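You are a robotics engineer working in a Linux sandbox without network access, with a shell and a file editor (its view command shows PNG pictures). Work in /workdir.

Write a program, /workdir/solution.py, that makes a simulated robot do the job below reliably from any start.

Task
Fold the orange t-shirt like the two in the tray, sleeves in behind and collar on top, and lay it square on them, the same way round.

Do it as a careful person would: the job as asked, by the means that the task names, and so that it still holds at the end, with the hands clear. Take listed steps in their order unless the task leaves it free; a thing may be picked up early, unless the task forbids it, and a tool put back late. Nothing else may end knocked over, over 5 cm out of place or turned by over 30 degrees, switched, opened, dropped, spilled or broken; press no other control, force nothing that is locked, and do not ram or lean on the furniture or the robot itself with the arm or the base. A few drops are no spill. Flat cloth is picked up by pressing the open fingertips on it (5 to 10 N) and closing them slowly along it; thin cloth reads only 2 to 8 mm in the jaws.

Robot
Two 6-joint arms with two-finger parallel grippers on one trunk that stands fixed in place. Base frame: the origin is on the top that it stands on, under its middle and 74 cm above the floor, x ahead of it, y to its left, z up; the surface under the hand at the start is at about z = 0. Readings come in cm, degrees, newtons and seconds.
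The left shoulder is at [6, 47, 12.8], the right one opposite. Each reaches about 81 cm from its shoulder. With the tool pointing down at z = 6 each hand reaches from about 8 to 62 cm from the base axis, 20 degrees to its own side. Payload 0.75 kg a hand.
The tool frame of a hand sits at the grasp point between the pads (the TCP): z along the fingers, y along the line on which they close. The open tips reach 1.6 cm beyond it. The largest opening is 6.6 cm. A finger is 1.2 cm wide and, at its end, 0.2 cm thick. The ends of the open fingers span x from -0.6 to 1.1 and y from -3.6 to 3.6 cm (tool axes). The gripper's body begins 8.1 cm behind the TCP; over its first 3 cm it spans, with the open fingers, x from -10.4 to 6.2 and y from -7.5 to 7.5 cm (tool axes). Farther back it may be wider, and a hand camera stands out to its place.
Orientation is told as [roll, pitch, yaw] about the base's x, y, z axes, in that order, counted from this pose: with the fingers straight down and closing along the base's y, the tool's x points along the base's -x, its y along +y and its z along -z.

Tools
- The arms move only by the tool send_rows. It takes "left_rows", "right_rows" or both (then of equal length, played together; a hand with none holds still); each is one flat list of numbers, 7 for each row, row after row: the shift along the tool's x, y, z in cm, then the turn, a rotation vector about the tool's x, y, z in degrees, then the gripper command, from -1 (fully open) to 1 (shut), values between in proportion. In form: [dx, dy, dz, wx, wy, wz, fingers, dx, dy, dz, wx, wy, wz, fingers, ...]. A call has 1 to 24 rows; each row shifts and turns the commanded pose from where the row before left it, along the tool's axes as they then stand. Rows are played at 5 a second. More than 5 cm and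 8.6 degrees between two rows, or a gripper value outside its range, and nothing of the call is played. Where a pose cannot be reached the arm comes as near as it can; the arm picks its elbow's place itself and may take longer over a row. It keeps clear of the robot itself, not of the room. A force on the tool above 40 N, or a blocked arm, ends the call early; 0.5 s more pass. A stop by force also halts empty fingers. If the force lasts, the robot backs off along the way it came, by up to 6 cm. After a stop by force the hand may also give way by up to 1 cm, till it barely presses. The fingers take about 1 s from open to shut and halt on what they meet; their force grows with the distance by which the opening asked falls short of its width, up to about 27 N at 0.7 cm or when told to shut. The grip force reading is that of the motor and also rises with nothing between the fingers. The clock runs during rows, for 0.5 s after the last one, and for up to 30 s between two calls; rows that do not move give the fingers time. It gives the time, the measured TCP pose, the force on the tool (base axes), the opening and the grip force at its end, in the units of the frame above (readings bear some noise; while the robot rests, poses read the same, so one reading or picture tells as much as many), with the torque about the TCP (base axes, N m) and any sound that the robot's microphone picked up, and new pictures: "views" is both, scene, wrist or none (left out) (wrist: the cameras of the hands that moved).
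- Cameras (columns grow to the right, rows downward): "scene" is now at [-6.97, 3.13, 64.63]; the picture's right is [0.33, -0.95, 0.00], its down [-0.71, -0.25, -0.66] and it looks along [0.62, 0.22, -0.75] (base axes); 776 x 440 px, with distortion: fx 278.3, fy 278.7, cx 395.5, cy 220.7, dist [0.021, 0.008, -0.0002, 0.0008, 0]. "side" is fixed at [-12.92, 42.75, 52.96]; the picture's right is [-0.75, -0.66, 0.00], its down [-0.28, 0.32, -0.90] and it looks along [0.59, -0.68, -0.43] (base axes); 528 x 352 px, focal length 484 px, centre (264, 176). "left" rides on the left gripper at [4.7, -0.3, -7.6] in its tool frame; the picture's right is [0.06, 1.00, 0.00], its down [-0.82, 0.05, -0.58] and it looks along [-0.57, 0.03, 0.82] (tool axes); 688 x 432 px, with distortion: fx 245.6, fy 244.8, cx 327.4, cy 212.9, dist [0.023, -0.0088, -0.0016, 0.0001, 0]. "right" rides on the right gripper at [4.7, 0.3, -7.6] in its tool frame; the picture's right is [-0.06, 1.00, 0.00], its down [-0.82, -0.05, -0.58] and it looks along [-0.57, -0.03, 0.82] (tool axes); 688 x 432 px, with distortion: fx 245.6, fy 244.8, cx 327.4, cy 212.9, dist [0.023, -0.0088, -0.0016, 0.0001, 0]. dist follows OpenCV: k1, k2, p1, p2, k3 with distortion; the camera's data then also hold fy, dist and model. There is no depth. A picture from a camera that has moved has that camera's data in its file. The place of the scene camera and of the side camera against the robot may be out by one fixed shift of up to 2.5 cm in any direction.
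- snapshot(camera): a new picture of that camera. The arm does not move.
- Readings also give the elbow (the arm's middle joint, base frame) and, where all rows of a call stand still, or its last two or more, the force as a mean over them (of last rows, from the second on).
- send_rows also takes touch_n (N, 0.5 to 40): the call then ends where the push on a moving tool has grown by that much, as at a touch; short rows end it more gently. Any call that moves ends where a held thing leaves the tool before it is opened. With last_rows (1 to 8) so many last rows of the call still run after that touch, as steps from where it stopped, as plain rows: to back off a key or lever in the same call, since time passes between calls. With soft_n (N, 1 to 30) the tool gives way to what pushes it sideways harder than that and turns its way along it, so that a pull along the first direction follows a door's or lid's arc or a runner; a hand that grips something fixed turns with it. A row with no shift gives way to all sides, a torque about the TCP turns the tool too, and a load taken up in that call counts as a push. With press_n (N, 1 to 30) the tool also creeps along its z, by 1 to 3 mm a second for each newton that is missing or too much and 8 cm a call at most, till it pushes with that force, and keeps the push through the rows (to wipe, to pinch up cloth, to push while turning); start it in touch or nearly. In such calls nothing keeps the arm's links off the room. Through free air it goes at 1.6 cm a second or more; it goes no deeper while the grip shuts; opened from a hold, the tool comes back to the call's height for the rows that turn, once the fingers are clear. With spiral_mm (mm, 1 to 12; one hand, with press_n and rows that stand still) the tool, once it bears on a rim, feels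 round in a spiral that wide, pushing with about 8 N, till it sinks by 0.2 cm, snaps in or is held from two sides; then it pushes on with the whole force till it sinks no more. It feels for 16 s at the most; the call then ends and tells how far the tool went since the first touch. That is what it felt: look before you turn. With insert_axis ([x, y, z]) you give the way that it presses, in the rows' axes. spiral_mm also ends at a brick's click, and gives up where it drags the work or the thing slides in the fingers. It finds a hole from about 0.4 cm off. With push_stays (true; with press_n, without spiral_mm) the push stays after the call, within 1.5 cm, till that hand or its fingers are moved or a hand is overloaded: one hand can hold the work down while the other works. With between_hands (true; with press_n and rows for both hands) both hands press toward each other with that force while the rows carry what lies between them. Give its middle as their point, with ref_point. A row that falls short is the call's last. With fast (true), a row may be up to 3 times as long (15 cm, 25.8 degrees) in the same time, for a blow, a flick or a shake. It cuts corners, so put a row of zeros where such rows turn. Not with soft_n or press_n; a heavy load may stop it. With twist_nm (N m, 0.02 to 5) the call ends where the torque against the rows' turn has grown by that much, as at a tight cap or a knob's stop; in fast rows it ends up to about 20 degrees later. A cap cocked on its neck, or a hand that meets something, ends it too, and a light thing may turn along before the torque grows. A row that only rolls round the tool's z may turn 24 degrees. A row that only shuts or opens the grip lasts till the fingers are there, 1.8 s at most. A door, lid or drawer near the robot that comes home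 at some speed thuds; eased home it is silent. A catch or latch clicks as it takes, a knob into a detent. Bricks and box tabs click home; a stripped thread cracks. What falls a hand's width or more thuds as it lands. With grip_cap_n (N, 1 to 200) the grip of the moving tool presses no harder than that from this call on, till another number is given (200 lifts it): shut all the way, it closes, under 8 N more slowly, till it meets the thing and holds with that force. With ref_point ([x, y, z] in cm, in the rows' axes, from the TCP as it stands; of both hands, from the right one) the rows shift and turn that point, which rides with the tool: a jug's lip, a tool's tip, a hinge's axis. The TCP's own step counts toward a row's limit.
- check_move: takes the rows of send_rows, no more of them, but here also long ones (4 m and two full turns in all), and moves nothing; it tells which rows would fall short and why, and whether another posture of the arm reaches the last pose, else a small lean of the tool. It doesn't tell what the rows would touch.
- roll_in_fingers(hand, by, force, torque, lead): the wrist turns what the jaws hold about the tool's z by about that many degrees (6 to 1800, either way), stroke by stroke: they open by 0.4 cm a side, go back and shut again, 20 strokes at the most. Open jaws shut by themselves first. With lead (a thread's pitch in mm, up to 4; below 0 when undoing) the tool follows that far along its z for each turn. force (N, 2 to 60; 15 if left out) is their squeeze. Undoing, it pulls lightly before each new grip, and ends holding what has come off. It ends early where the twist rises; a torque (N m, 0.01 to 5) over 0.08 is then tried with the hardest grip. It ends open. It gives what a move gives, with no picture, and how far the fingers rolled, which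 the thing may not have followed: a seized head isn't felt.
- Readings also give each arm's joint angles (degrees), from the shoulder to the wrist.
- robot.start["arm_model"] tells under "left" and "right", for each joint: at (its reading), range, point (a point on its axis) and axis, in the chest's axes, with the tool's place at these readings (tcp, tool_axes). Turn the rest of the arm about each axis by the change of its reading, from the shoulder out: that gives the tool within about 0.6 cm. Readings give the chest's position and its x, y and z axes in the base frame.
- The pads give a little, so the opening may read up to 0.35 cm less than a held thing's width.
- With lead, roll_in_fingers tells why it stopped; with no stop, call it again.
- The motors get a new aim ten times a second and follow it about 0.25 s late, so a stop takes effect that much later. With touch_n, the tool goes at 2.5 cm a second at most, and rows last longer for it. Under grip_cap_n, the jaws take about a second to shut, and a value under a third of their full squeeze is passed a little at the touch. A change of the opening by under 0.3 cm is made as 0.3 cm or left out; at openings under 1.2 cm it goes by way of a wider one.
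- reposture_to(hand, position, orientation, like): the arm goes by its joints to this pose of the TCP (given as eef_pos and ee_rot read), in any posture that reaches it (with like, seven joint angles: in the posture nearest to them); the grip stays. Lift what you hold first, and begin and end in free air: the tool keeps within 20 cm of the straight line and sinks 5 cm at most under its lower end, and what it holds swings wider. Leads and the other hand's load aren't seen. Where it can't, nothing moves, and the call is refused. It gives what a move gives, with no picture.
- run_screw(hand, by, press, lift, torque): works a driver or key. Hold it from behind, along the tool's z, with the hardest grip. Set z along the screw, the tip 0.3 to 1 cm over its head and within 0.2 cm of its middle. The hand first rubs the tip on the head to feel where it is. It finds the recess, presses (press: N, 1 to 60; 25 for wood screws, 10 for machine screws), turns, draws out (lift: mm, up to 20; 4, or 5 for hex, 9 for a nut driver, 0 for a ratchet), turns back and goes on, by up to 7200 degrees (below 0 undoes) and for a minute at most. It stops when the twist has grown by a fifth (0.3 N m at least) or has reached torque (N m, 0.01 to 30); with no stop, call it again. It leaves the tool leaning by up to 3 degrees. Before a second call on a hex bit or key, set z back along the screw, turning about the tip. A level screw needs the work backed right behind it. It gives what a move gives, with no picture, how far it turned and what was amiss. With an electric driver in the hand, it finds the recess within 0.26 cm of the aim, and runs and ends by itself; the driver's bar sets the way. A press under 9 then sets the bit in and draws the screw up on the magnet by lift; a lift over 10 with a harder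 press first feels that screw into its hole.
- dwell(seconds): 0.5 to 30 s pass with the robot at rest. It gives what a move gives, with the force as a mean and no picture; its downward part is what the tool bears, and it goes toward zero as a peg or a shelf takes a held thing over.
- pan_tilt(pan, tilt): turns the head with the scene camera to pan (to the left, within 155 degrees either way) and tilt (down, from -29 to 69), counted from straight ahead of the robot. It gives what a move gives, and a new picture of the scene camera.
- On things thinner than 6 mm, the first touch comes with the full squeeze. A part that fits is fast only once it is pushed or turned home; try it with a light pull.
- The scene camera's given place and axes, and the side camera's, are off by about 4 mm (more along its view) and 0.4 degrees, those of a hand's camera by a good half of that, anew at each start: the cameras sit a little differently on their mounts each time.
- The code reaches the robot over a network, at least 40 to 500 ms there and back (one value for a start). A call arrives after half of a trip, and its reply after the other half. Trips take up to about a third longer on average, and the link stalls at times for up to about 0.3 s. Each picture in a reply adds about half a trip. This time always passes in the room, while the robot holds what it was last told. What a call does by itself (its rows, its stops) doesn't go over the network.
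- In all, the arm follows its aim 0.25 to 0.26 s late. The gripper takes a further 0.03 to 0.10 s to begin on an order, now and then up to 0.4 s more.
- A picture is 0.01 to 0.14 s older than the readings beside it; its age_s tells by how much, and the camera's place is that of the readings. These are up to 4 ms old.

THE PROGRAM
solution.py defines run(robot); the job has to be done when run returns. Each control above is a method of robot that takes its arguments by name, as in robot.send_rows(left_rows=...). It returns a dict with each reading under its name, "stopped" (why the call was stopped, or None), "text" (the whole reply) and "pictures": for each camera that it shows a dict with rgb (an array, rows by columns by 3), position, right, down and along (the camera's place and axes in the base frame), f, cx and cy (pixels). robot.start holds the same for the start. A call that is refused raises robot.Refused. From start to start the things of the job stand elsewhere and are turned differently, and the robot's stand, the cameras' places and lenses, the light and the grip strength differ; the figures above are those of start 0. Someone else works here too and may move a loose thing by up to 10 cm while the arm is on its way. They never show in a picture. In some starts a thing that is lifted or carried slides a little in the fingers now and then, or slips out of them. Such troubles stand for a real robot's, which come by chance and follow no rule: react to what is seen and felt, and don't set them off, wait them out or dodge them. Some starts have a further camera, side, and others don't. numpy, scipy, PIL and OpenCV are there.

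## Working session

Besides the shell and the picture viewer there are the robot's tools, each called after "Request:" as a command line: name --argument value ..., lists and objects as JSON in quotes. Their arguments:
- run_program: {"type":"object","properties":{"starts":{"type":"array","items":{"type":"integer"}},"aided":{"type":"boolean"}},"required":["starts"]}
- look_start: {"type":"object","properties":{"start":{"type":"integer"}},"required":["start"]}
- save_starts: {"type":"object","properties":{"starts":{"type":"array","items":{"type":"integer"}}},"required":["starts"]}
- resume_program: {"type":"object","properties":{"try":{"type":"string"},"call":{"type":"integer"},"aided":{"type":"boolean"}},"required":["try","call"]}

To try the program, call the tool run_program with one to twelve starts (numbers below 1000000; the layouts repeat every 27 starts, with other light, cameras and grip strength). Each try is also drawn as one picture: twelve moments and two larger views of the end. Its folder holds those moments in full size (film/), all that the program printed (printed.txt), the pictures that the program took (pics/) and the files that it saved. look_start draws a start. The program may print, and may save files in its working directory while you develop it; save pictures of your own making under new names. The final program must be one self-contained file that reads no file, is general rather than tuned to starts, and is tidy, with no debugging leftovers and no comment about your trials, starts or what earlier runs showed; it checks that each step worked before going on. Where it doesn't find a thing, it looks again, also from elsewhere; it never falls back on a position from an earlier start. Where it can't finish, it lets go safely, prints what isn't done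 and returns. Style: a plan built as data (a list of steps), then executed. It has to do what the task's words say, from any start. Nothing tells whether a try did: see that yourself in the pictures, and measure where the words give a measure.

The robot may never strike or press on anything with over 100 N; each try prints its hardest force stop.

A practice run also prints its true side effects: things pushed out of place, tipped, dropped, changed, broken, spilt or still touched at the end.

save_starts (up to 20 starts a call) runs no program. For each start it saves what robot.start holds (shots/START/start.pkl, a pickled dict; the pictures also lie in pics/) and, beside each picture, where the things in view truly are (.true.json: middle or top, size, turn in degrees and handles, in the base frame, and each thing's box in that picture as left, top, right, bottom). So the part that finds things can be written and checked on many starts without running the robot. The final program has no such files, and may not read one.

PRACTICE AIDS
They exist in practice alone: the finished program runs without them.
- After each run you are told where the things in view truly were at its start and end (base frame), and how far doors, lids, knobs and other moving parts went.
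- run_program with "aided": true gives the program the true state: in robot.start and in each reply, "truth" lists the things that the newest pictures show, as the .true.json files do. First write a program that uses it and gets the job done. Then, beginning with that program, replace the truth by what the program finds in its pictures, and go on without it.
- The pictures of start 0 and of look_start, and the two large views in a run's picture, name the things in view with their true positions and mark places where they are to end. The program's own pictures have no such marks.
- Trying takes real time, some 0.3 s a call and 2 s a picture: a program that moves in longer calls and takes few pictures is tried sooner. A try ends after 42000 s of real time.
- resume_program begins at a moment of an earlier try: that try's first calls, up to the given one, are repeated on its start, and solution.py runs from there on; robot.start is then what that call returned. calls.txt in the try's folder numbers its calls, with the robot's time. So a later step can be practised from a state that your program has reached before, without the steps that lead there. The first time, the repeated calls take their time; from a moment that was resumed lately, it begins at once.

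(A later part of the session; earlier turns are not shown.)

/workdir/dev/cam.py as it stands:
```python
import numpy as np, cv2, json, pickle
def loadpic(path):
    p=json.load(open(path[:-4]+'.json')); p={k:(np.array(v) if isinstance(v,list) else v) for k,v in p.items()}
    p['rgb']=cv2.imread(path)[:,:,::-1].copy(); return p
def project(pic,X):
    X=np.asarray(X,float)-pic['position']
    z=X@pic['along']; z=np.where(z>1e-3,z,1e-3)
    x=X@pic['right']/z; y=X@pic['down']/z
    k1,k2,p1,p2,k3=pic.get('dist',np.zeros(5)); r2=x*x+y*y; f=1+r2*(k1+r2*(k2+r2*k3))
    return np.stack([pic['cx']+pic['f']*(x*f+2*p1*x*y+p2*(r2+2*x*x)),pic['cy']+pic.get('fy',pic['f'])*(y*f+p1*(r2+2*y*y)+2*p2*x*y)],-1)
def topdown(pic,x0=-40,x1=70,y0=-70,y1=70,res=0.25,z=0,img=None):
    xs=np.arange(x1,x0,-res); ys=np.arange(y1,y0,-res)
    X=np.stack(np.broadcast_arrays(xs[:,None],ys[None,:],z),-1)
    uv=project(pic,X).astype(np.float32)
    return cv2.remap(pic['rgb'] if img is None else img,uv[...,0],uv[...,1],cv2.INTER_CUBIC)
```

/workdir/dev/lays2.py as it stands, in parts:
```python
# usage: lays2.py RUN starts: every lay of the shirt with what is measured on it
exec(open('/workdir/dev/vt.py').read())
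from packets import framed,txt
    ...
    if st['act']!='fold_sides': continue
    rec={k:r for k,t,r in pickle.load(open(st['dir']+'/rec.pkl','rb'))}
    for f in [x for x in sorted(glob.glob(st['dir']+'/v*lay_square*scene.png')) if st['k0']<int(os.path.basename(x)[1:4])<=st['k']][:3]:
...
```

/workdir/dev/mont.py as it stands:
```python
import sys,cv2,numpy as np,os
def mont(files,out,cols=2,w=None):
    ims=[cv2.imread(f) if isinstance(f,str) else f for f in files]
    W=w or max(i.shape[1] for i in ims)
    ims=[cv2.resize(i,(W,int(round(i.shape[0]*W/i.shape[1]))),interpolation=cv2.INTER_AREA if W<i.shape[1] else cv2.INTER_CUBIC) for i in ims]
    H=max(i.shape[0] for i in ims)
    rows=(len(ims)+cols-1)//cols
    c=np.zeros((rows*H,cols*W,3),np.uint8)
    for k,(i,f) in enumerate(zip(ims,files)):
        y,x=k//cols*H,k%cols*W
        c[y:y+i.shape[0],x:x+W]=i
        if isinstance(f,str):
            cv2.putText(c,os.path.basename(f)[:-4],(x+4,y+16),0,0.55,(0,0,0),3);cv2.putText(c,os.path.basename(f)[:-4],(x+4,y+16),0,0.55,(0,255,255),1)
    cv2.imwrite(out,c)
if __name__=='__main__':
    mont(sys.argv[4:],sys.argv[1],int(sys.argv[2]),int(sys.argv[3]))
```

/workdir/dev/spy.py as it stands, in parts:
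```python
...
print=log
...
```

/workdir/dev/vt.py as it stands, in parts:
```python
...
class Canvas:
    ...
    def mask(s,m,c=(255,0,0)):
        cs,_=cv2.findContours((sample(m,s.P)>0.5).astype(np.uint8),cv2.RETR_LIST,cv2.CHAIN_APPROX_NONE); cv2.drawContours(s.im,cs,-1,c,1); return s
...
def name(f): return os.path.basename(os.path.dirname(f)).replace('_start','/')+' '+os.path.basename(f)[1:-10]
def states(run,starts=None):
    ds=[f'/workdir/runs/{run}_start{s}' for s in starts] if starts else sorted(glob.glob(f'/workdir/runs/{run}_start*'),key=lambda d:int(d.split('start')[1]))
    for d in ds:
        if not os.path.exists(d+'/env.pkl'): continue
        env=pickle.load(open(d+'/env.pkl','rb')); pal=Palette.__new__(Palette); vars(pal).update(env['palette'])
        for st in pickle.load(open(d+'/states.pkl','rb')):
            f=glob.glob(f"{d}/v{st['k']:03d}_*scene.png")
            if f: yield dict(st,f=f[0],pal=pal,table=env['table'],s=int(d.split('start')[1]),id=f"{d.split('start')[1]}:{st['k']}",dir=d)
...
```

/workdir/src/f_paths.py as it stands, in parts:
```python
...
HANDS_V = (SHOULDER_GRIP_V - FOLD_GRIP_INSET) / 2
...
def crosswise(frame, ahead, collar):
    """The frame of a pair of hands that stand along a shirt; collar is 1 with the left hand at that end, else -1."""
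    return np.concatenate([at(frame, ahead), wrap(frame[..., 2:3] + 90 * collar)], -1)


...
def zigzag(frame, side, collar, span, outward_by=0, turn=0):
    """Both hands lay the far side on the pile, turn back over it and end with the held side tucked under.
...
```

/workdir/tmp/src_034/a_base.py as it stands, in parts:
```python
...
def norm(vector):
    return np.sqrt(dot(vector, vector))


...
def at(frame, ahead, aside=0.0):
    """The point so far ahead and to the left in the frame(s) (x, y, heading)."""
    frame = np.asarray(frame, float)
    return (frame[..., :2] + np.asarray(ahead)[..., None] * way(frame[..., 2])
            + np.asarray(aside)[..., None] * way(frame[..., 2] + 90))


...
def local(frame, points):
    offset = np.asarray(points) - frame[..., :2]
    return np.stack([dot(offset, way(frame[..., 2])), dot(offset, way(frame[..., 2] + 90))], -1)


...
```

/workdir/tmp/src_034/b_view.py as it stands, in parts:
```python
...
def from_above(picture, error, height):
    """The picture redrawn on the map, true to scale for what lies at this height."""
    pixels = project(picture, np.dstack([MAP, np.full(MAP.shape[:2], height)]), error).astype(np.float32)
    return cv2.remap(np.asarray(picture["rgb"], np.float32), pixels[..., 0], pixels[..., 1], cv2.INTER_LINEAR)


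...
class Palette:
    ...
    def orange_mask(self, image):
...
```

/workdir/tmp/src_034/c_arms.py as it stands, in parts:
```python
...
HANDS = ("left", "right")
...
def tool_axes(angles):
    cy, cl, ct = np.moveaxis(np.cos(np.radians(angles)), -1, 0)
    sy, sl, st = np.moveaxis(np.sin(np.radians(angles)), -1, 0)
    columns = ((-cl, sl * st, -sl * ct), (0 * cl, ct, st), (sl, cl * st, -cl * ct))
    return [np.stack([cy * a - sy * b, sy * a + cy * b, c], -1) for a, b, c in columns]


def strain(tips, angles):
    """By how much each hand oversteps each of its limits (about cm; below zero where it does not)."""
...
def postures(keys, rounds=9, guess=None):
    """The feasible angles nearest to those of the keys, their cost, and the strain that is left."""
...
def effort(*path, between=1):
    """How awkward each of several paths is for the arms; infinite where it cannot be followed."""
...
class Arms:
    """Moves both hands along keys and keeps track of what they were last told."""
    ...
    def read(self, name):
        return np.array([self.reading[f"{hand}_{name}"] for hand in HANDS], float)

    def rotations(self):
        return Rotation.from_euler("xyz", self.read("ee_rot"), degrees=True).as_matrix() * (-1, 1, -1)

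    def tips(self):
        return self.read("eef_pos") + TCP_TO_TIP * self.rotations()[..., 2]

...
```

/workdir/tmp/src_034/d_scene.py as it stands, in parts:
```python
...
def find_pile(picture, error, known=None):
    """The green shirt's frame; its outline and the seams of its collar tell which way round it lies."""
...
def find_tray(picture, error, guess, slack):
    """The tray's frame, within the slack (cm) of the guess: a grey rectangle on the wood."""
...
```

View /workdir/tmp/m.png

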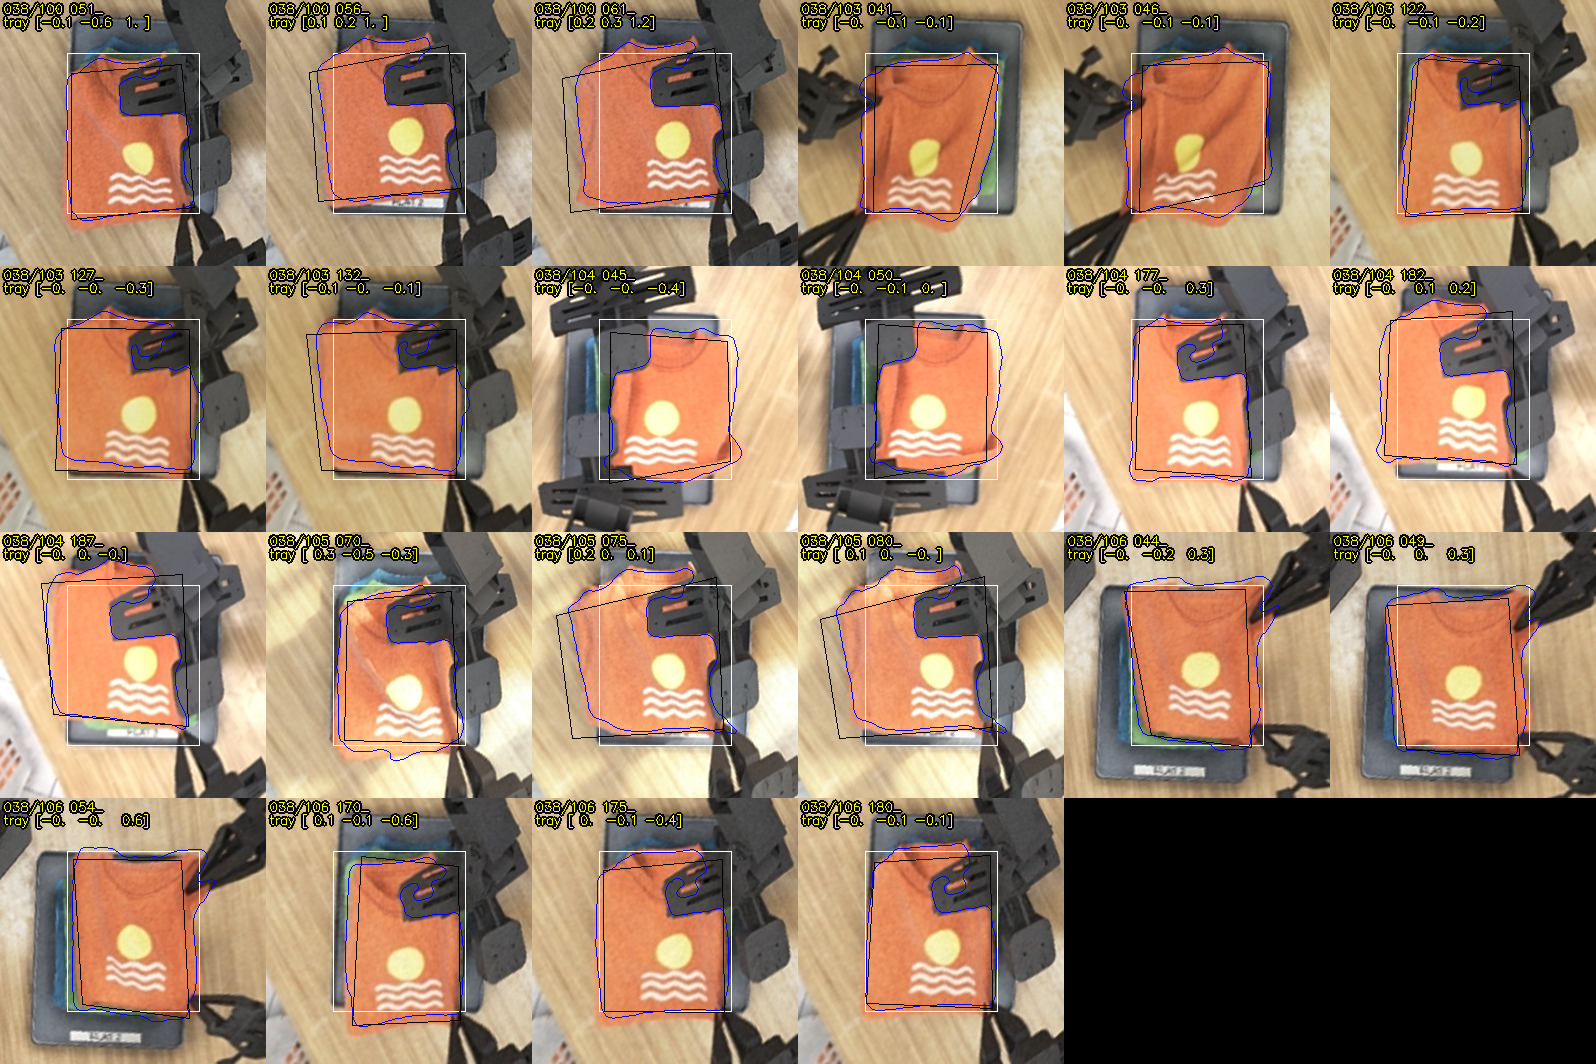

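```bash
cd /workdir && grep -n -A42 ">>> draw_tray" runs/038_start111/log.txt | cut -c1-330 | head -62; tail -8 runs/038_start105/log.txt | cut -c1-200
```

```text
78:>>> draw_tray
79-62 draw_tray.slide_tray t=198.0 cpu=0.9 |l 15.2,9.9,6.5 F3 w2.77
80-63 draw_tray.slide_tray t=199.4 |l 14.8,10.2,1.3 F4 w2.77
81-Setback while trying to draw the tray within reach of both hands: a finger has come down on the tray's rim or the pile
82-64 let_go.release t=200.4 |l 14.8,10.2,1.2 F4 w2.77
83-65 let_go.release t=201.8 |l 14.6,11.0,8.6 F-4 w2.77
84-66 look.park t=205.2
85-   area 742 frame [22.1, -25.3, 124.5] hem None flat None halved 22.6 tray [3.1, 19.2, -36.3] laid False flaws [31.5, -34.0, 0.0, 9.8, 0.1, -0.5]
86:>>> draw_tray
87-67 draw_tray.slide_tray t=209.8 cpu=0.9 |l 15.0,10.2,6.2 F2 w2.77
88-68 draw_tray.slide_tray t=211.2 |l 14.9,10.2,1.3 F2 w2.77
89-69 slide_tray.shut t=212.6 |l 14.9,10.2,1.2 F4 w0.27
90-70 draw_tray.slide_tray t=217.9 cpu=0.6 |l 29.5,33.9,1.1 F16 w0.34
91-71 slide_tray.release t=219.3 |l 29.0,34.3,0.7 F3 w2.36
92-72 slide_tray.release t=220.7 |l 28.6,34.8,8.5 F-4 w2.36
93-73 look.park t=226.4
94-   area 742 frame [22.1, -25.3, 124.5] hem None flat None halved 22.5 tray [20.5, 22.4, 51.9] laid False flaws [31.5, -34.0, 0.0, 9.8, 0.1, -0.5]
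95->>> fold_sides
96-74 fold_sides.pinch t=230.5 |l 18.5,-3.5,4.9 F4 w4.45 |r 25.9,-14.6,4.3 F3 w6.35
97-75 fold_sides.pinch t=231.9 |l 18.5,-4.2,0.9 F13 w4.45 |r 26.6,-14.2,1.1 F25 w6.27
98-76 fold_sides.pinch t=232.9 |l 18.5,-4.4,0.9 F15 w4.45 |r 26.6,-14.2,1.1 F29 w6.27
99-77 fold_sides.pinch t=234.1 |l 18.5,-4.5,0.9 F16 w4.45 |r 26.6,-14.2,1.1 F28 w6.27
100-78 fold_sides.pinch t=235.0 |l 18.5,-4.5,0.9 F19 w4.45 |r 26.6,-14.2,1.1 F28 w6.27
101-79 pinch.shut t=237.3 |l 18.5,-4.7,0.9 F15 w0.49 |r 27.0,-14.1,1.1 F23 w0.76
102-80 fold_sides.fold_sides t=240.3 |l 12.1,-8.1,34.1 F-10 w0.46 |r 18.9,-20.3,33.3 F-6 w0.72
103-81 lay_square.lay_square t=244.0 |l 26.4,28.3,37.8 F3 w0.46 |r 20.0,15.2,37.7 F-12 w0.68
104-82 lay_square.lay_square t=246.7 |l 15.6,33.6,27.5 F6 w0.46 |r 10.1,20.7,27.9 F1 w0.68 !! None right hand out of reach, approached as far as the arm can: row 9 (row 9: the arm would meet the robot's body; short by 1.8 cm and 8.0 degrees)
105-Setback while trying to fold the sleeves in behind and lay the shirt on the pile: a hand fell short of its place
106-83 attempt.let_go t=247.6 |l 15.9,34.1,27.3 F2 w4.07 |r 9.5,20.7,27.9 F3 w0.68
107-84 attempt.let_go t=250.5 |l 28.8,37.3,37.5 F-8 w4.07 |r 9.4,20.8,26.7 F-1 w0.68 !! None right hand out of reach, approached as far as the arm can: row 10 (row 10: the arm would meet the robot's body; short by 0.2 cm and 7.0 degrees)
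108-85 let_go.trail t=251.7 |l 28.9,37.3,37.5 F-6 w4.07 |r 9.4,20.8,26.7 F-1 w0.68 !! None right hand out of reach, approached as far as the arm can: row 1 (row 1: the arm would meet the robot's body; short by 2.4 cm and 6.0 degrees)
109-Setback while trying to fold the sleeves in behind and lay the shirt on the pile: a hand fell short of its place
110-86 attempt.let_go t=252.7 |l 28.9,37.3,37.5 F-6 w4.07 |r 9.4,20.8,26.7 F-2 w0.68
111-87 attempt.let_go t=253.6 |l 28.9,37.3,37.5 F-7 w4.07 |r 9.4,20.8,26.7 F-2 w0.68
112-88 let_go.trail t=254.8 |l 28.9,37.3,37.5 F-7 w4.07 |r 9.4,20.8,26.7 F-1 w0.68 !! None right hand out of reach, approached as far as the arm can: row 1 (row 1: the arm would meet the robot's body; short by 2.3 cm and 7.0 degrees)
113-Setback while trying to fold the sleeves in behind and lay the shirt on the pile: a hand fell short of its place
114-   area 742 frame [22.1, -25.3, 124.5] hem None flat None halved 22.5 tray [20.5, 22.4, 51.9] laid False flaws [31.5, -34.0, 0.0, 9.8, 0.1, -0.5]
115->>> fold_sides
116-89 fold_sides.pinch t=256.6 |l 28.8,35.2,36.6 F8 w4.56 |r 9.5,20.7,26.9 F-1 w6.42 !! None right hand out of reach, approached as far as the arm can: row 1 (row 1: the arm would meet the robot's body; short by 1.7 cm and 8.0 degrees)
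117-Setback while trying to fold the sleeves in behind and lay the shirt on the pile: a hand fell short of its place
118-90 look.park t=257.7 |l 28.5,35.8,37.3 F-8 w4.56 |r 9.5,20.7,26.9 F-1 w6.42 !! None right hand out of reach, approached as far as the arm can: row 1 (row 1: the arm would meet the robot's body; short by 0.7 cm and 8.0 degrees)
119-Setback while trying to fold the sleeves in behind and lay the shirt on the pile: a hand fell short of its place
120-91 look.park t=258.8 |l 28.5,35.9,37.3 F-8 w4.56 |r 9.5,20.7,26.9 F-1 w6.42 !! None right hand out of reach, approached as far as the arm can: row 1 (row 1: the arm would meet the robot's body; short by 0.8 cm and 8.0 degrees)
121-Setback while trying to fold the sleeves in behind and lay the shirt on the pile: a hand fell short of its place
122-   area 742 frame [22.1, -25.3, 124.5] hem None flat None halved 22.5 tray [20.5, 22.4, 51.9] laid False flaws [31.5, -34.0, 0.0, 9.8, 0.1, -0.5]
123->>> fold_sides
124-92 fold_sides.pinch t=260.3 |l 28.2,33.9,36.8 F5 w4.56 |r 9.5,20.7,26.9 F-0 w6.42 !! None right hand out of reach, approached as far as the arm can: row 1 (row 1: the arm would meet the robot's body; short by 1.8 cm and 8.0 degrees)
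125-Setback while trying to fold the sleeves in behind and lay the shirt on the pile: a hand fell short of its place
126-93 look.park t=261.5 |l 28.1,34.6,37.1 F-7 w4.56 |r 9.5,20.7,26.9 F-0 w6.42 !! None right hand out of reach, approached as far as the arm can: row 1 (row 1: the arm would meet the robot's body; short by 0.8 cm and 8.0 degrees)
127-Setback while trying to fold the sleeves in behind and lay the shirt on the pile: a hand fell short of its place
128-94 look.park t=262.6 |l 28.1,34.6,37.1 F-8 w4.56 |r 9.5,20.7,26.9 F-1 w6.42 !! None right hand out of reach, approached as far as the arm can: row 1 (row 1: the arm would meet the robot's body; short by 0.8 cm and 8.0 degrees)
114 attempt.look t=280.6 cpu=0.7
>>> search
115 look.park t=282.2 cpu=0.8
116 attempt.look t=283.4
117 attempt.look t=285.7 cpu=0.9
118 attempt.look t=288.3 cpu=0.8
119 attempt.look t=290.4 cpu=0.7
Not done: find the shirt and the tray; have the middle of the table free; open the shirt out until its hem shows; spread the shirt, front up; fold its lower half behind; draw the tray within reach of 
```

View /workdir/runs/038_start111/film.png

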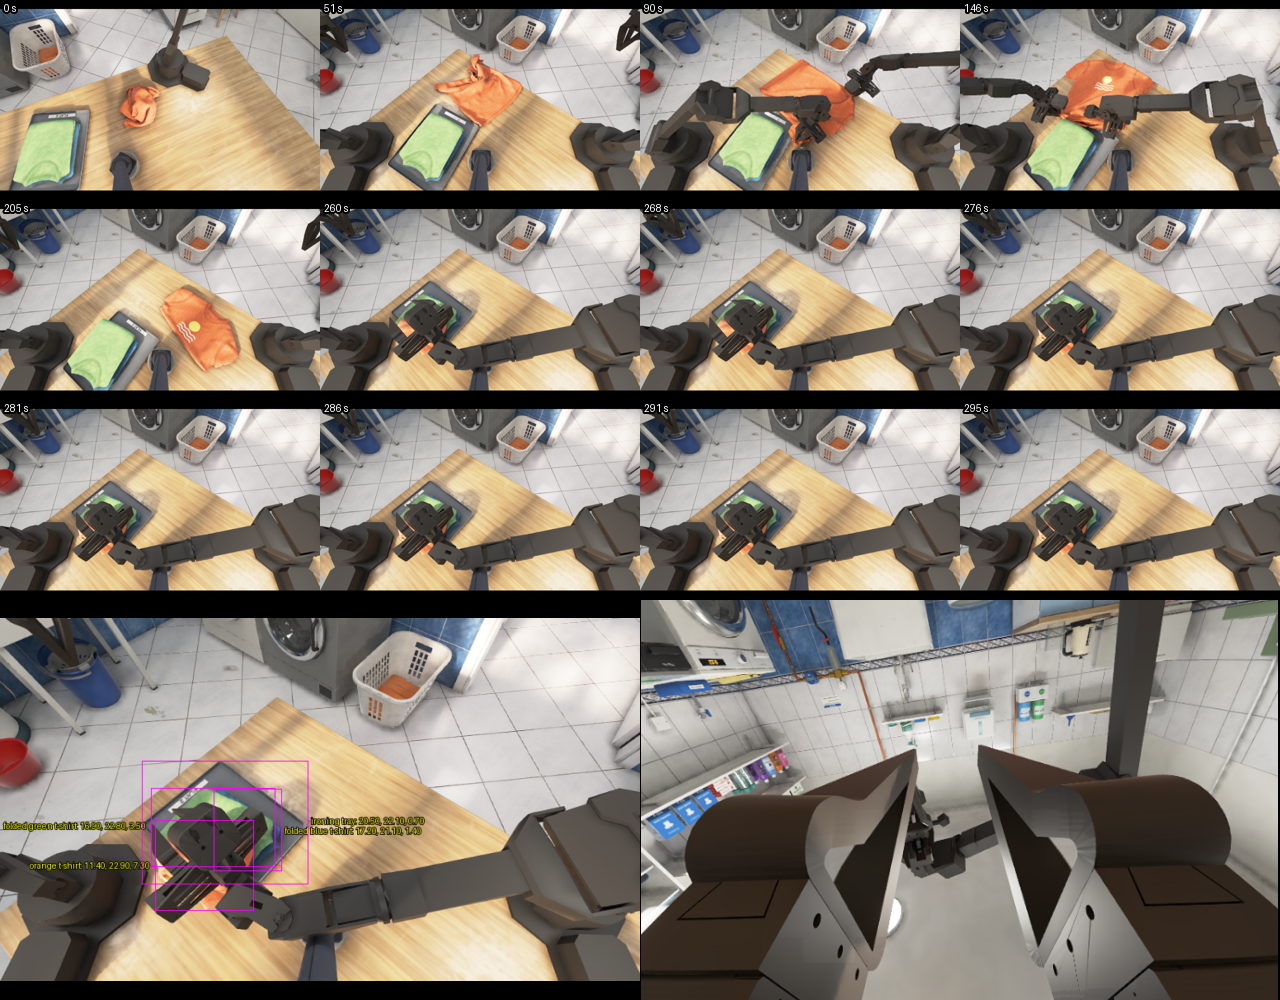

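```bash
cd /workdir && cat > tmp/q1.py <<'EOF'
exec(open('/workdir/dev/vt.py').read())
np.set_printoptions(precision=1,suppress=True,linewidth=200)
class R: pass
import re
for d in sorted(glob.glob('runs/0[23]*_start*')):
    if not os.path.exists(d+'/rec.pkl'): continue
    try: rec=pickle.load(open(d+'/rec.pkl','rb'))
    except Exception: continue
    n=0
    for x in rec:
        if len(x)!=3: break
        k,tag,r=x
        if not isinstance(r,dict) or 'text' not in r or 'short by' not in r['text'] or d<'runs/030': continue
        n+=1
        if n>2: break
        ro=R(); ro.start=r; a=Arms(ro)
        for l in r['text'].split('\n'):
            for m in re.finditer(r'(left|right) hand out of reach.*?\((.*?)\)',l):
                h=HANDS.index(m[1]); z=a.rotations()[h][:,2]; w=a.tips()[h]-21.6*z; e=np.array(r[m[1]+'_elbow'])
                seg=e+np.linspace(0,1,31)[:,None]*(w-e); i=norm(seg[:,:2]).argmin()
                print(d[5:],k,tag,m[1],m[2][:90],'tip',a.tips()[h],'wrist',w,'closest',seg[i],'strain',strain(a.tips(),a.angles)[h])
EOF
python3 tmp/q1.py | cut -c1-360; python3 - <<'EOF'
import pickle,numpy as np
exec(open('/workdir/dev/vt.py').read())
for st in states('038',['111']):
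    t=st['truth']; g,tr=t['folded green t-shirt'],t['ironing tray']; T=np.r_[tr['centre'][:2],tr['yaw']-90]
    print(st['id'],st['act'],T,local(T,g['centre'][:2]).round(1),g['yaw']-tr['yaw'])
    if st['k']>90: break
EOF
```

```text
032_start61 17 hang_by_two.pinch right row 15: the arm is stretched; short by 0.8 cm and 3.0 degrees tip [33.8  4.3 17.9] wrist [35.3 -0.8 38.9] closest [ 25.5 -16.4  30.9] strain [  2.6 -39.7  -8.9  -8.9 -25.4 -23.6 -26.  -20.9 -42.7 -18.   -8.5]
032_start61 18 hang_by_two.pinch right row 1: the arm is stretched; short by 0.7 cm and 7.0 degrees tip [33.9  4.3 17.8] wrist [35.2 -0.7 38.8] closest [ 25.5 -16.1  30.5] strain [  2.6 -39.7  -8.8  -8.9 -25.4 -23.7 -25.7 -20.8 -42.7 -18.   -8.4]
032_start64 19 hang_by_two.release left row 2: the arm would meet the robot's body; short by 0.5 cm and 4.0 degrees tip [8.8 2.3 1.1] wrist [ 5.8 11.4 20.5] closest [ 5.8 11.4 20.5] strain [-21.6 -20.6 -17.1 -31.5  -2.9 -11.8 -50.8   3.5 -23.4  -4.9 -12.7]
032_start64 30 hang_by_two.release left row 2: the arm would meet the robot's body; short by 0.3 cm and 2.0 degrees tip [8.6 2.  1.7] wrist [ 5.7 10.9 21.1] closest [ 5.7 10.9 21.1] strain [-21.  -21.1 -17.2 -30.9  -3.5 -12.4 -51.    3.4 -23.9  -4.9 -11.7]
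033_start57 11 hang_by_two.pinch right row 1: the arm would meet the robot's body; short by 0.7 cm and 0.0 degrees tip [  5.6 -31.8   0.7] wrist [  5.4 -32.   22.3] closest [  5.4 -32.   22.3] strain [-40.3   0.  -30.2 -24.  -10.3 -18.6 -50.5 -14.3   0.6  -7.    0.2]
033_start57 12 hang_by_two.pinch right row 1: the arm would meet the robot's body; short by 1.3 cm and 1.0 degrees tip [  5.5 -31.8   0.5] wrist [  5.4 -32.1  22.1] closest [  5.4 -32.1  22.1] strain [-40.4   0.1 -30.1 -24.2 -10.1 -18.5 -50.5 -14.3   0.6  -7.    0.2]
033_start67 38 open_out.hang_by_two right row 14: the arm would meet the robot's body; short by 1.7 cm and 4.0 degrees tip [ 22.8 -42.9   2.5] wrist [ 20.7 -50.5  22.6] closest [ -1.2 -45.3  42.5] strain [-40.   -0.1 -30.3 -22.6 -11.7 -17.8  -7.2 -34.9   1.1  -5.4 -18. ]
033_start67 40 hang_by_two.release right row 1: the arm would meet the robot's body; short by 0.6 cm and 1.0 degrees tip [ 21.7 -43.    2.5] wrist [ 20.5 -51.2  22.5] closest [ -0.8 -45.   42.6] strain [-40.   -0.1 -30.2 -21.4 -12.9 -18.5  -6.3 -35.3   1.7  -5.3 -18.2]
033_start80 83 fold_sides.inspect_packet right row 9: the arm would meet the robot's body; short by 0.9 cm and 0.0 degrees tip [ 12.  -37.   20.6] wrist [ 19.9 -51.5  34.5] closest [ -8.3 -42.4  39.5] strain [-31.8   0.4 -35.4  -1.  -33.3 -18.6 -12.4 -34.8   3.3 -15.8 -30.5]
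038_start100 167 open_out.hang_by_two right row 22: the arm would meet the robot's body; short by 0.6 cm and 1.0 degrees tip [  6.8 -30.6   1.8] wrist [ -0.3 -32.8  22.1] closest [ -0.3 -32.8  22.1] strain [-39.9  -0.5 -29.6 -22.3 -12.  -18.2 -40.3 -13.8   0.1  -4.8 -25.3]
038_start101 26 spread.hang_by_two left row 9: the arm is stretched; short by 1.4 cm and 5.0 degrees tip [26.4 -5.6 25.1] wrist [16.6 -3.7 44.3] closest [15.1  3.1 40.3] strain [  2.6 -36.8 -10.8  -7.7 -26.6 -22.  -20.1  -6.2 -43.2 -23.2  -0.9]
038_start101 27 spread.hang_by_two left row 1: the arm is stretched; short by 0.3 cm and 8.0 degrees tip [26.3 -5.6 25. ] wrist [16.6 -3.7 44.2] closest [15.2  3.  40.2] strain [  2.6 -36.8 -10.8  -7.7 -26.6 -22.  -20.1  -6.2 -43.2 -23.1  -0.9]
038_start107 45 draw_tray.slide_tray right row 14: the arm would meet the robot's body; short by 1.3 cm and 4.0 degrees tip [ 13.6 -28.5   0.6] wrist [ 11.9 -32.   21.8] closest [ 11.9 -32.   21.8] strain [-39.5  -1.1 -28.9 -28.1  -6.2 -15.4 -28.7 -16.3  -1.2  -6.1 -63. ]
038_start111 33 hang_by_two.release left row 4: the arm would meet the robot's body; short by 0.6 cm and 1.0 degrees tip [-1.1  8.2  7.4] wrist [-11.1  14.8  25.4] closest [-11.1  14.8  25.4] strain [-19.4 -21.4 -18.6 -19.4 -15.  -17.6 -35.5  -0.2 -23.2  -4.7 -18.9]
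038_start111 60 fold_half.release right row 4: the arm would meet the robot's body; short by 1.2 cm and 1.0 degrees tip [ -2.9 -12.9   7.9] wrist [-17.3  -9.4  23.6] closest [-16.8 -10.2  24.1] strain [-12.5 -29.2 -13.9  -8.  -26.3 -21.4 -25.1   0.  -24.   -3.4 -13.5]Traceback (most recent call last):
  File "<stdin>", line 4, in <module>
KeyError: 'ironing tray'
```

```bash
cd /workdir && ls runs/038_start111 | head -20; sed -n 80,86p runs/038_start111/calls.txt | cut -c1-300; python3 - <<'EOF'
import pickle,numpy as np
exec(open('/workdir/dev/vt.py').read())
np.set_printoptions(precision=1,suppress=True,linewidth=200)
for st in states('038',['111']):
    t=st['truth']; g=t['folded green t-shirt']; tr=[v for k,v in t.items() if 'tray' in k][0]; T=np.r_[tr['centre'][:2],tr['yaw']-90]
    print(st['id'],st['act'],T,local(T,g['centre'][:2]).round(1),g['yaw']-tr['yaw'],st['pile_in_tray'])
    if st['k']==73: break
P=np.r_[at(st['tray'],*st['pile_in_tray'][:2]),st['tray'][2]+st['pile_in_tray'][2]]
for side in (1,-1):
    K=zigzag(crosswise(P,HANDS_V,-1),side,-1,14.4); print(side,effort(*K))
    for k in K:
        ang,c,l=postures(k[None]); x,y,z=tool_axes(ang[0]); print(k[1,:6],ang[0,1],k[1,:3]-21.6*z[1],strain(k[:,:3],ang[0])[1])
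EOF
```

```text
calls.txt
env.pkl
film
film.png
log.txt
pics
printed.txt
rec.pkl
solution.py
states.pkl
v002_attempt.look_scene.json
v002_attempt.look_scene.png
v003_make_room.slide_tray_scene.json
v003_make_room.slide_tray_scene.png
v009_look.park_scene.json
v009_look.park_scene.png
v010_hang_by_two.pinch_scene.json
v010_hang_by_two.pinch_scene.png
v018_look.park_scene.json
v018_look.park_scene.png
80 240.3 s send_rows
81 244.0 s send_rows
82 246.7 s send_rows
83 247.6 s send_rows
84 250.5 s send_rows
85 251.7 s send_rows
86 252.7 s send_rowsTraceback (most recent call last):
  File "<stdin>", line 5, in <module>
IndexError: list index out of range
```

```bash
cd /workdir && python3 - <<'EOF'
import pickle,numpy as np
exec(open('/workdir/dev/vt.py').read())
np.set_printoptions(precision=1,suppress=True,linewidth=200)
for st in states('038',['111']):
    print(st['id'],st['act'],st['tray'],st['pile_in_tray'])
    if st['k']==73: break
P=np.r_[at(st['tray'],*st['pile_in_tray'][:2]),st['tray'][2]+st['pile_in_tray'][2]]
for side in (1,-1):
    K=zigzag(crosswise(P,HANDS_V,-1),side,-1,14.4); print(side,effort(*K))
    for k in K:
        ang,c,l=postures(k[None]); x,y,z=tool_axes(ang[0]); print(k[1,:6],ang[0,1],k[1,:3]-21.6*z[1],strain(k[:,:3],ang[0])[1])
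EOF
sed -n 1,16p runs/038_start111/log.txt | cut -c1-200; python3 dev/story.py 038 111 --ppc 3.4 --cols 5 --box=-20,62,-50,50
```

```text
111:2 search [ 27.9   8.1 -57.4] [-0.7  0.4  2.1]
111:9 make_room [  6.8  18.6 -28.5] [-0.8  0.5  2.4]
111:18 open_out [  6.8  18.6 -28.6] [-0.7  0.5  2.4]
111:26 spread [  6.8  18.6 -28.4] [-0.8  0.5  2.3]
111:34 open_out [  4.3  18.1 -32.7] [-1.7  3.1  9.7]
111:42 spread [  3.1  19.2 -36.1] [-1.6  3.   9.4]
111:52 spread [  3.1  19.2 -36.1] [-1.7  3.   9.6]
111:61 fold_half [  3.1  19.2 -36.3] [-1.7  3.   9.9]
111:66 draw_tray [  3.1  19.2 -36.3] [-1.7  3.   9.8]
111:73 draw_tray [20.5 22.4 51.9] [-2.   3.3  8.6]
1 inf
[ 9.2 20.9 35.6 60.5 22.   0. ] [76.  62.4 22.9] [ 8.3  1.4 44.8] [  0.1 -33.5 -12.2 -25.6  -8.7 -17.4 -45.6   0.  -41.  -28.3 -11.4]
[24.4 12.3 21.6 60.5 22.   0. ] [60.6 31.2  0.7] [19.1  2.5 40.1] [  0.  -36.2 -10.6 -16.1 -18.3 -22.7 -48.9  -9.3 -43.7 -19.7  -3.3]
[ 16.3  16.9  14.2  60.5  22.  -18. ] [63.6 32.7 -8.1] [ 8.8  7.6 32.2] [  0.  -39.7  -7.7 -17.7 -16.6 -21.  -45.6   0.  -45.9 -12.   -4.3]
[  8.2  21.5   7.6  60.5  22.  -35. ] [ 51.9  63.8 -36.9] [-8.2  9.8 15.2] [  0.6 -43.5  -1.3 -17.7 -16.6  -9.4 -35.7   3.5 -45.8   0.8 -13.8]
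-1 12.808183112838433
[18.9 15.4 35.6 60.5 22.   0. ] [61.9 56.6  2.6] [10.9 -0.7 47.5] [  0.  -31.5 -13.4 -20.8 -13.5 -19.6 -45.3  -2.4 -39.  -29.6 -10.2]
[ 3.7 24.1 21.6 60.5 22.   0. ] [70.6 41.7 40.4] [ 8.8  7.  33.9] [  0.1 -39.1  -8.3 -25.2  -9.1 -16.5 -46.4   0.1 -46.6 -15.   -8.5]
[11.8 19.5 14.2 60.5 22.  18. ] [60.4 28.8 19.2] [12.1  7.4 32.1] [  0.  -39.7  -7.7 -20.1 -14.2 -21.  -45.   -2.8 -47.2 -11.9  -2.6]
[19.9 14.9  7.6 60.5 22.  35. ] [60.5 22.  35. ] [25.9  2.2 24. ] [ -3.8 -38.1  -8.4 -22.5 -11.9 -16.4 -52.9 -12.4 -41.1  -3.4  -0.9]
>>> search
1 look.park t=1.9
2 attempt.look t=3.8
   area 268 frame None hem None flat None halved None tray [27.9, 8.1, -57.4] laid False flaws 
>>> make_room
3 make_room.slide_tray t=9.0 cpu=1.1 |l 20.1,20.5,5.2 F3 w2.81
4 make_room.slide_tray t=10.4 |l 20.0,20.6,0.3 F22 w2.89
5 slide_tray.shut t=11.9 |l 20.1,20.4,0.4 F12 w0.42
6 make_room.slide_tray t=15.3 |l -6.4,25.7,0.3 F11 w0.42
7 slide_tray.release t=17.5 |l -6.5,25.8,0.3 F0 w2.43
8 slide_tray.release t=19.0 |l -6.8,26.2,8.5 F-5 w2.43
9 look.park t=21.9
   area 268 frame None hem None flat None halved None tray [6.8, 18.6, -28.5] laid False flaws 
>>> open_out
10 hang_by_two.pinch t=27.0 cpu=1.0 |l 8.1,-13.6,2.7 F2 w4.03 |r 5.5,-31.8,3.4 F5 w3.99
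11 hang_by_two.pinch t=28.3 |l 8.2,-13.8,0.6 F18 w4.07 |r 5.4,-31.7,0.5 F7 w3.99
19
```

View /workdir/tmp/m.png

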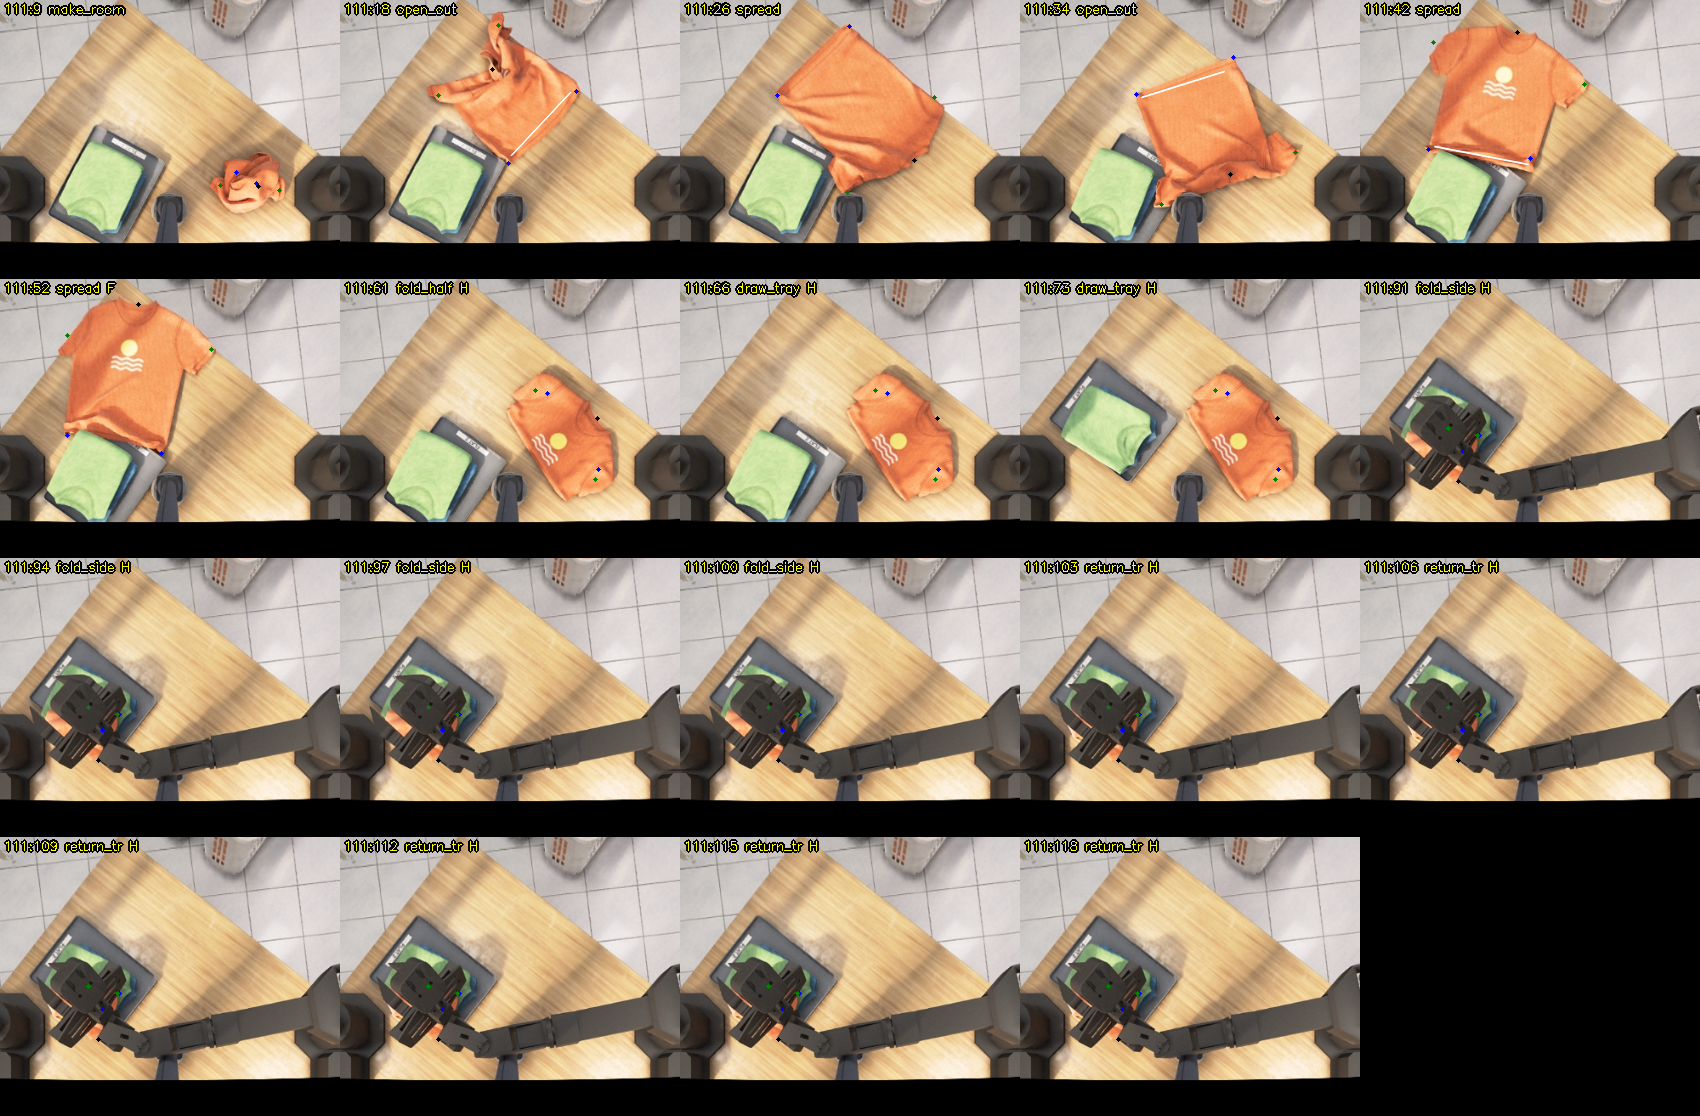

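```bash
cd /workdir && python3 dev/story.py 038 98 100 101 104 106 --acts open_out,spread,make_room --ppc 2.3 --cols 12; python3 - <<'EOF'
exec(open('/workdir/dev/vt.py').read())
S=list(states('038',['105'])); 
for st in S[-4:]: print(st['id'],st['act'],st['tray'])
st=[s for s in S if s['act']=='fold_sides'][0]
ims=[]
for f in sorted(glob.glob(st['dir']+'/v1*scene.png'))[1:3]:
    p=loadpic(f); c=Canvas(from_above(p,st['error'],1.2),5,65,5,70,6,name(f)); t=find_tray(p,st['error'],np.array([38.7,39.3,15]),10.4); print(f,t,find_pile(p,st['error'])); ims.append(c.im)
    c=Canvas(from_above(p,st['error'],.7),5,65,5,70,6,name(f)); c.mask(st['pal'].orange_mask(from_above(p,st['error'],.7))); ims.append(c.im)
mont(ims,'/workdir/tmp/m2.png',4)
EOF
```

```text
68
105:99 fold_sides [31.73943841 22.07193043 59.68669536]
105:109 make_room [39.         40.         14.35220112]
105:114 search [39.         40.         14.35220112]
105:119 search [39.         40.         14.35220112]
/workdir/runs/038_start105/v106_look.park_scene.png None None
/workdir/runs/038_start105/v107_attempt.look_scene.png None None
```

View /workdir/tmp/m.png

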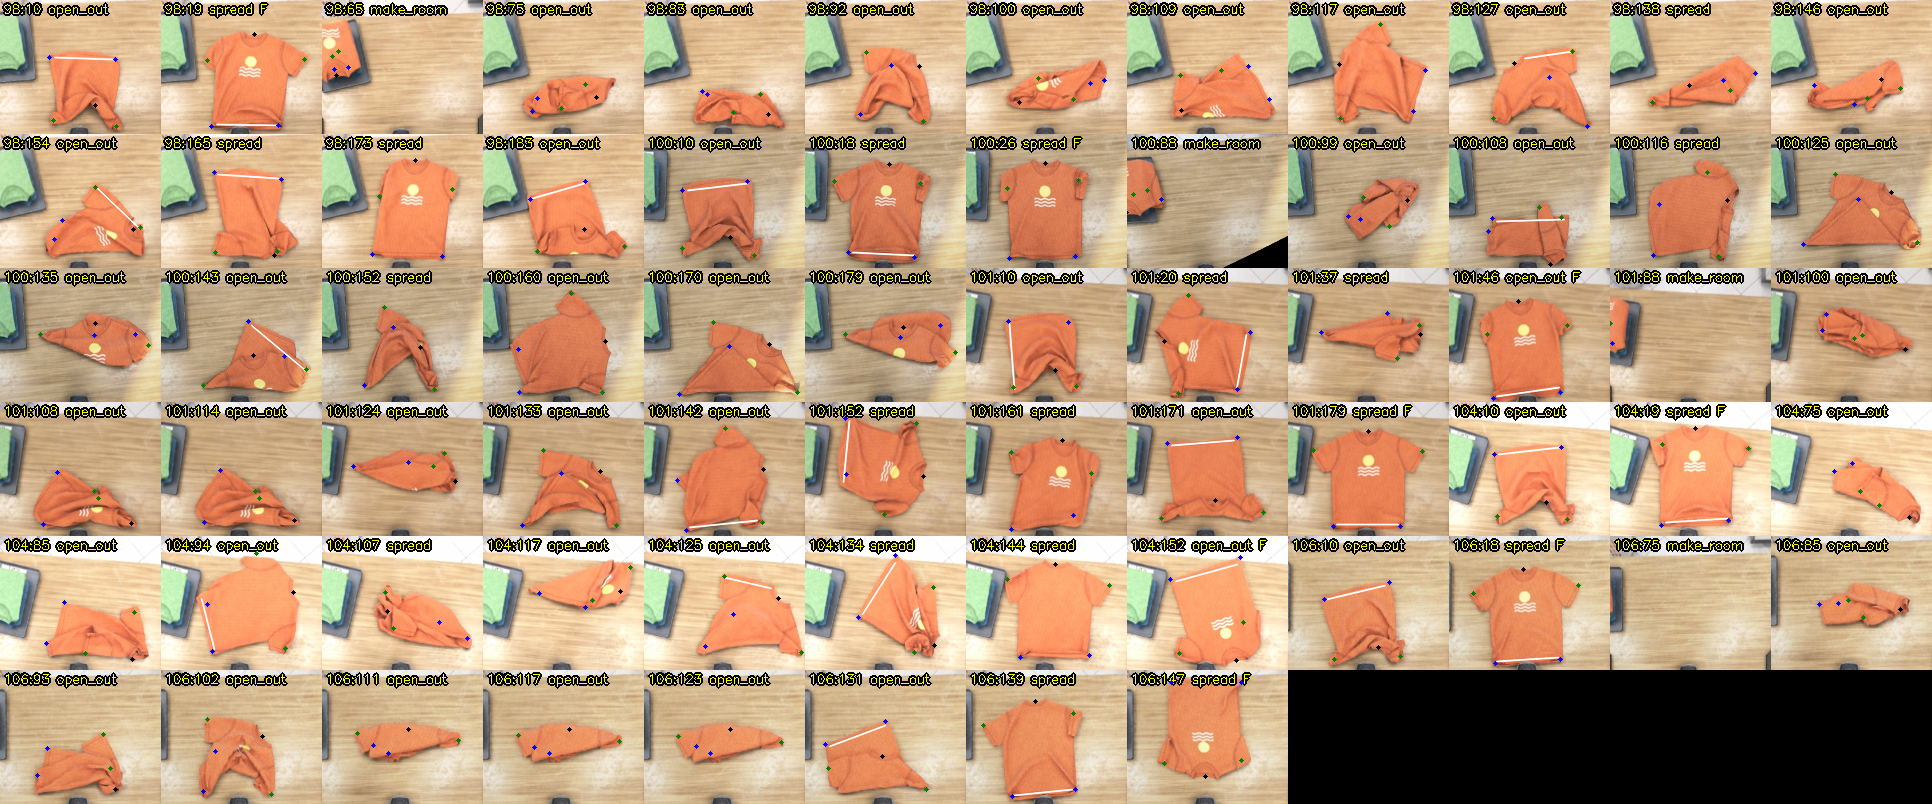

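View /workdir/tmp/m2.png

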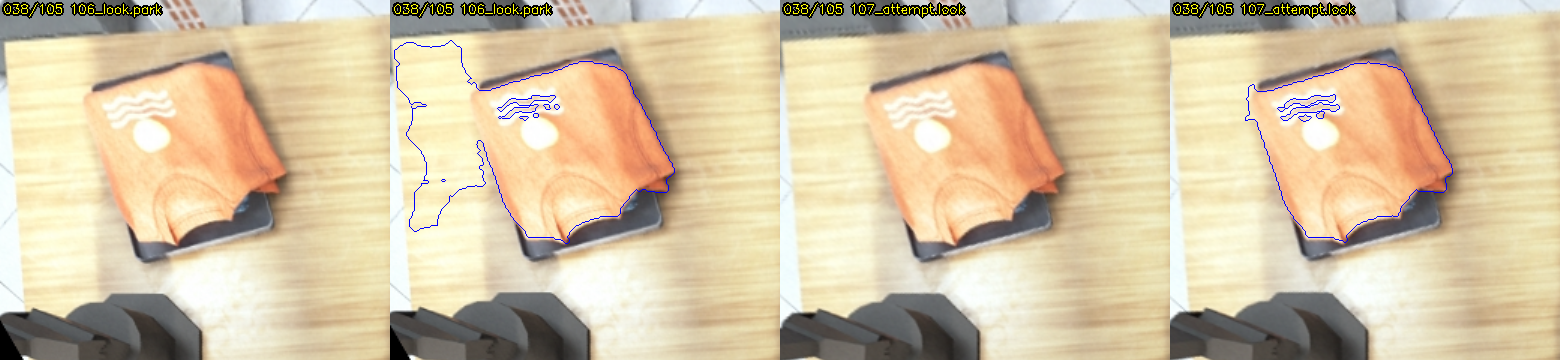

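```bash
cd /workdir && python3 - <<'EOF'
exec(open('/workdir/dev/vt.py').read())
for st in states('038',['101']):
    if st['act']=='fold_sides':
        for k,v in st['truth'].items(): print(k,v)
EOF
```

```text
orange t-shirt {'name': 'orange t-shirt', 'centre': [32.0, 22.8, 5.8], 'corners': [[44.2, 26.3, 5.2], [29.0, 35.9, 6.8], [18.4, 18.1, 5.5], [35.5, 8.8, 5.7]], 'top_z': 8.4, 'own_corners': [[31.9, 12.4, 5.1], [26.0, 18.0, 4.9], [34.1, 20.6, 5.1], [29.0, 20.6, 6.3]], 'lies_open': 0.3, 'neck': [26.7, 12.4, 4.7]}
folded green t-shirt {'name': 'folded green t-shirt', 'centre': [31.0, 21.5, 3.5], 'size': [18.9, 22.9, 2.1], 'yaw': 152.0, 'tilt': 0, 'foot_top_z': [2.5, 4.6]}
folded blue t-shirt {'name': 'folded blue t-shirt', 'centre': [31.4, 20.6, 1.4], 'size': [18.9, 22.9, 2.1], 'yaw': 149.0, 'tilt': 0, 'foot_top_z': [0.2, 2.6]}
ironing tray {'name': 'ironing tray', 'centre': [31.7, 21.8, 0.7], 'size': [23.5, 30.0, 1.4], 'yaw': 151.0, 'tilt': 0, 'foot_top_z': [0.0, 1.4]}
```

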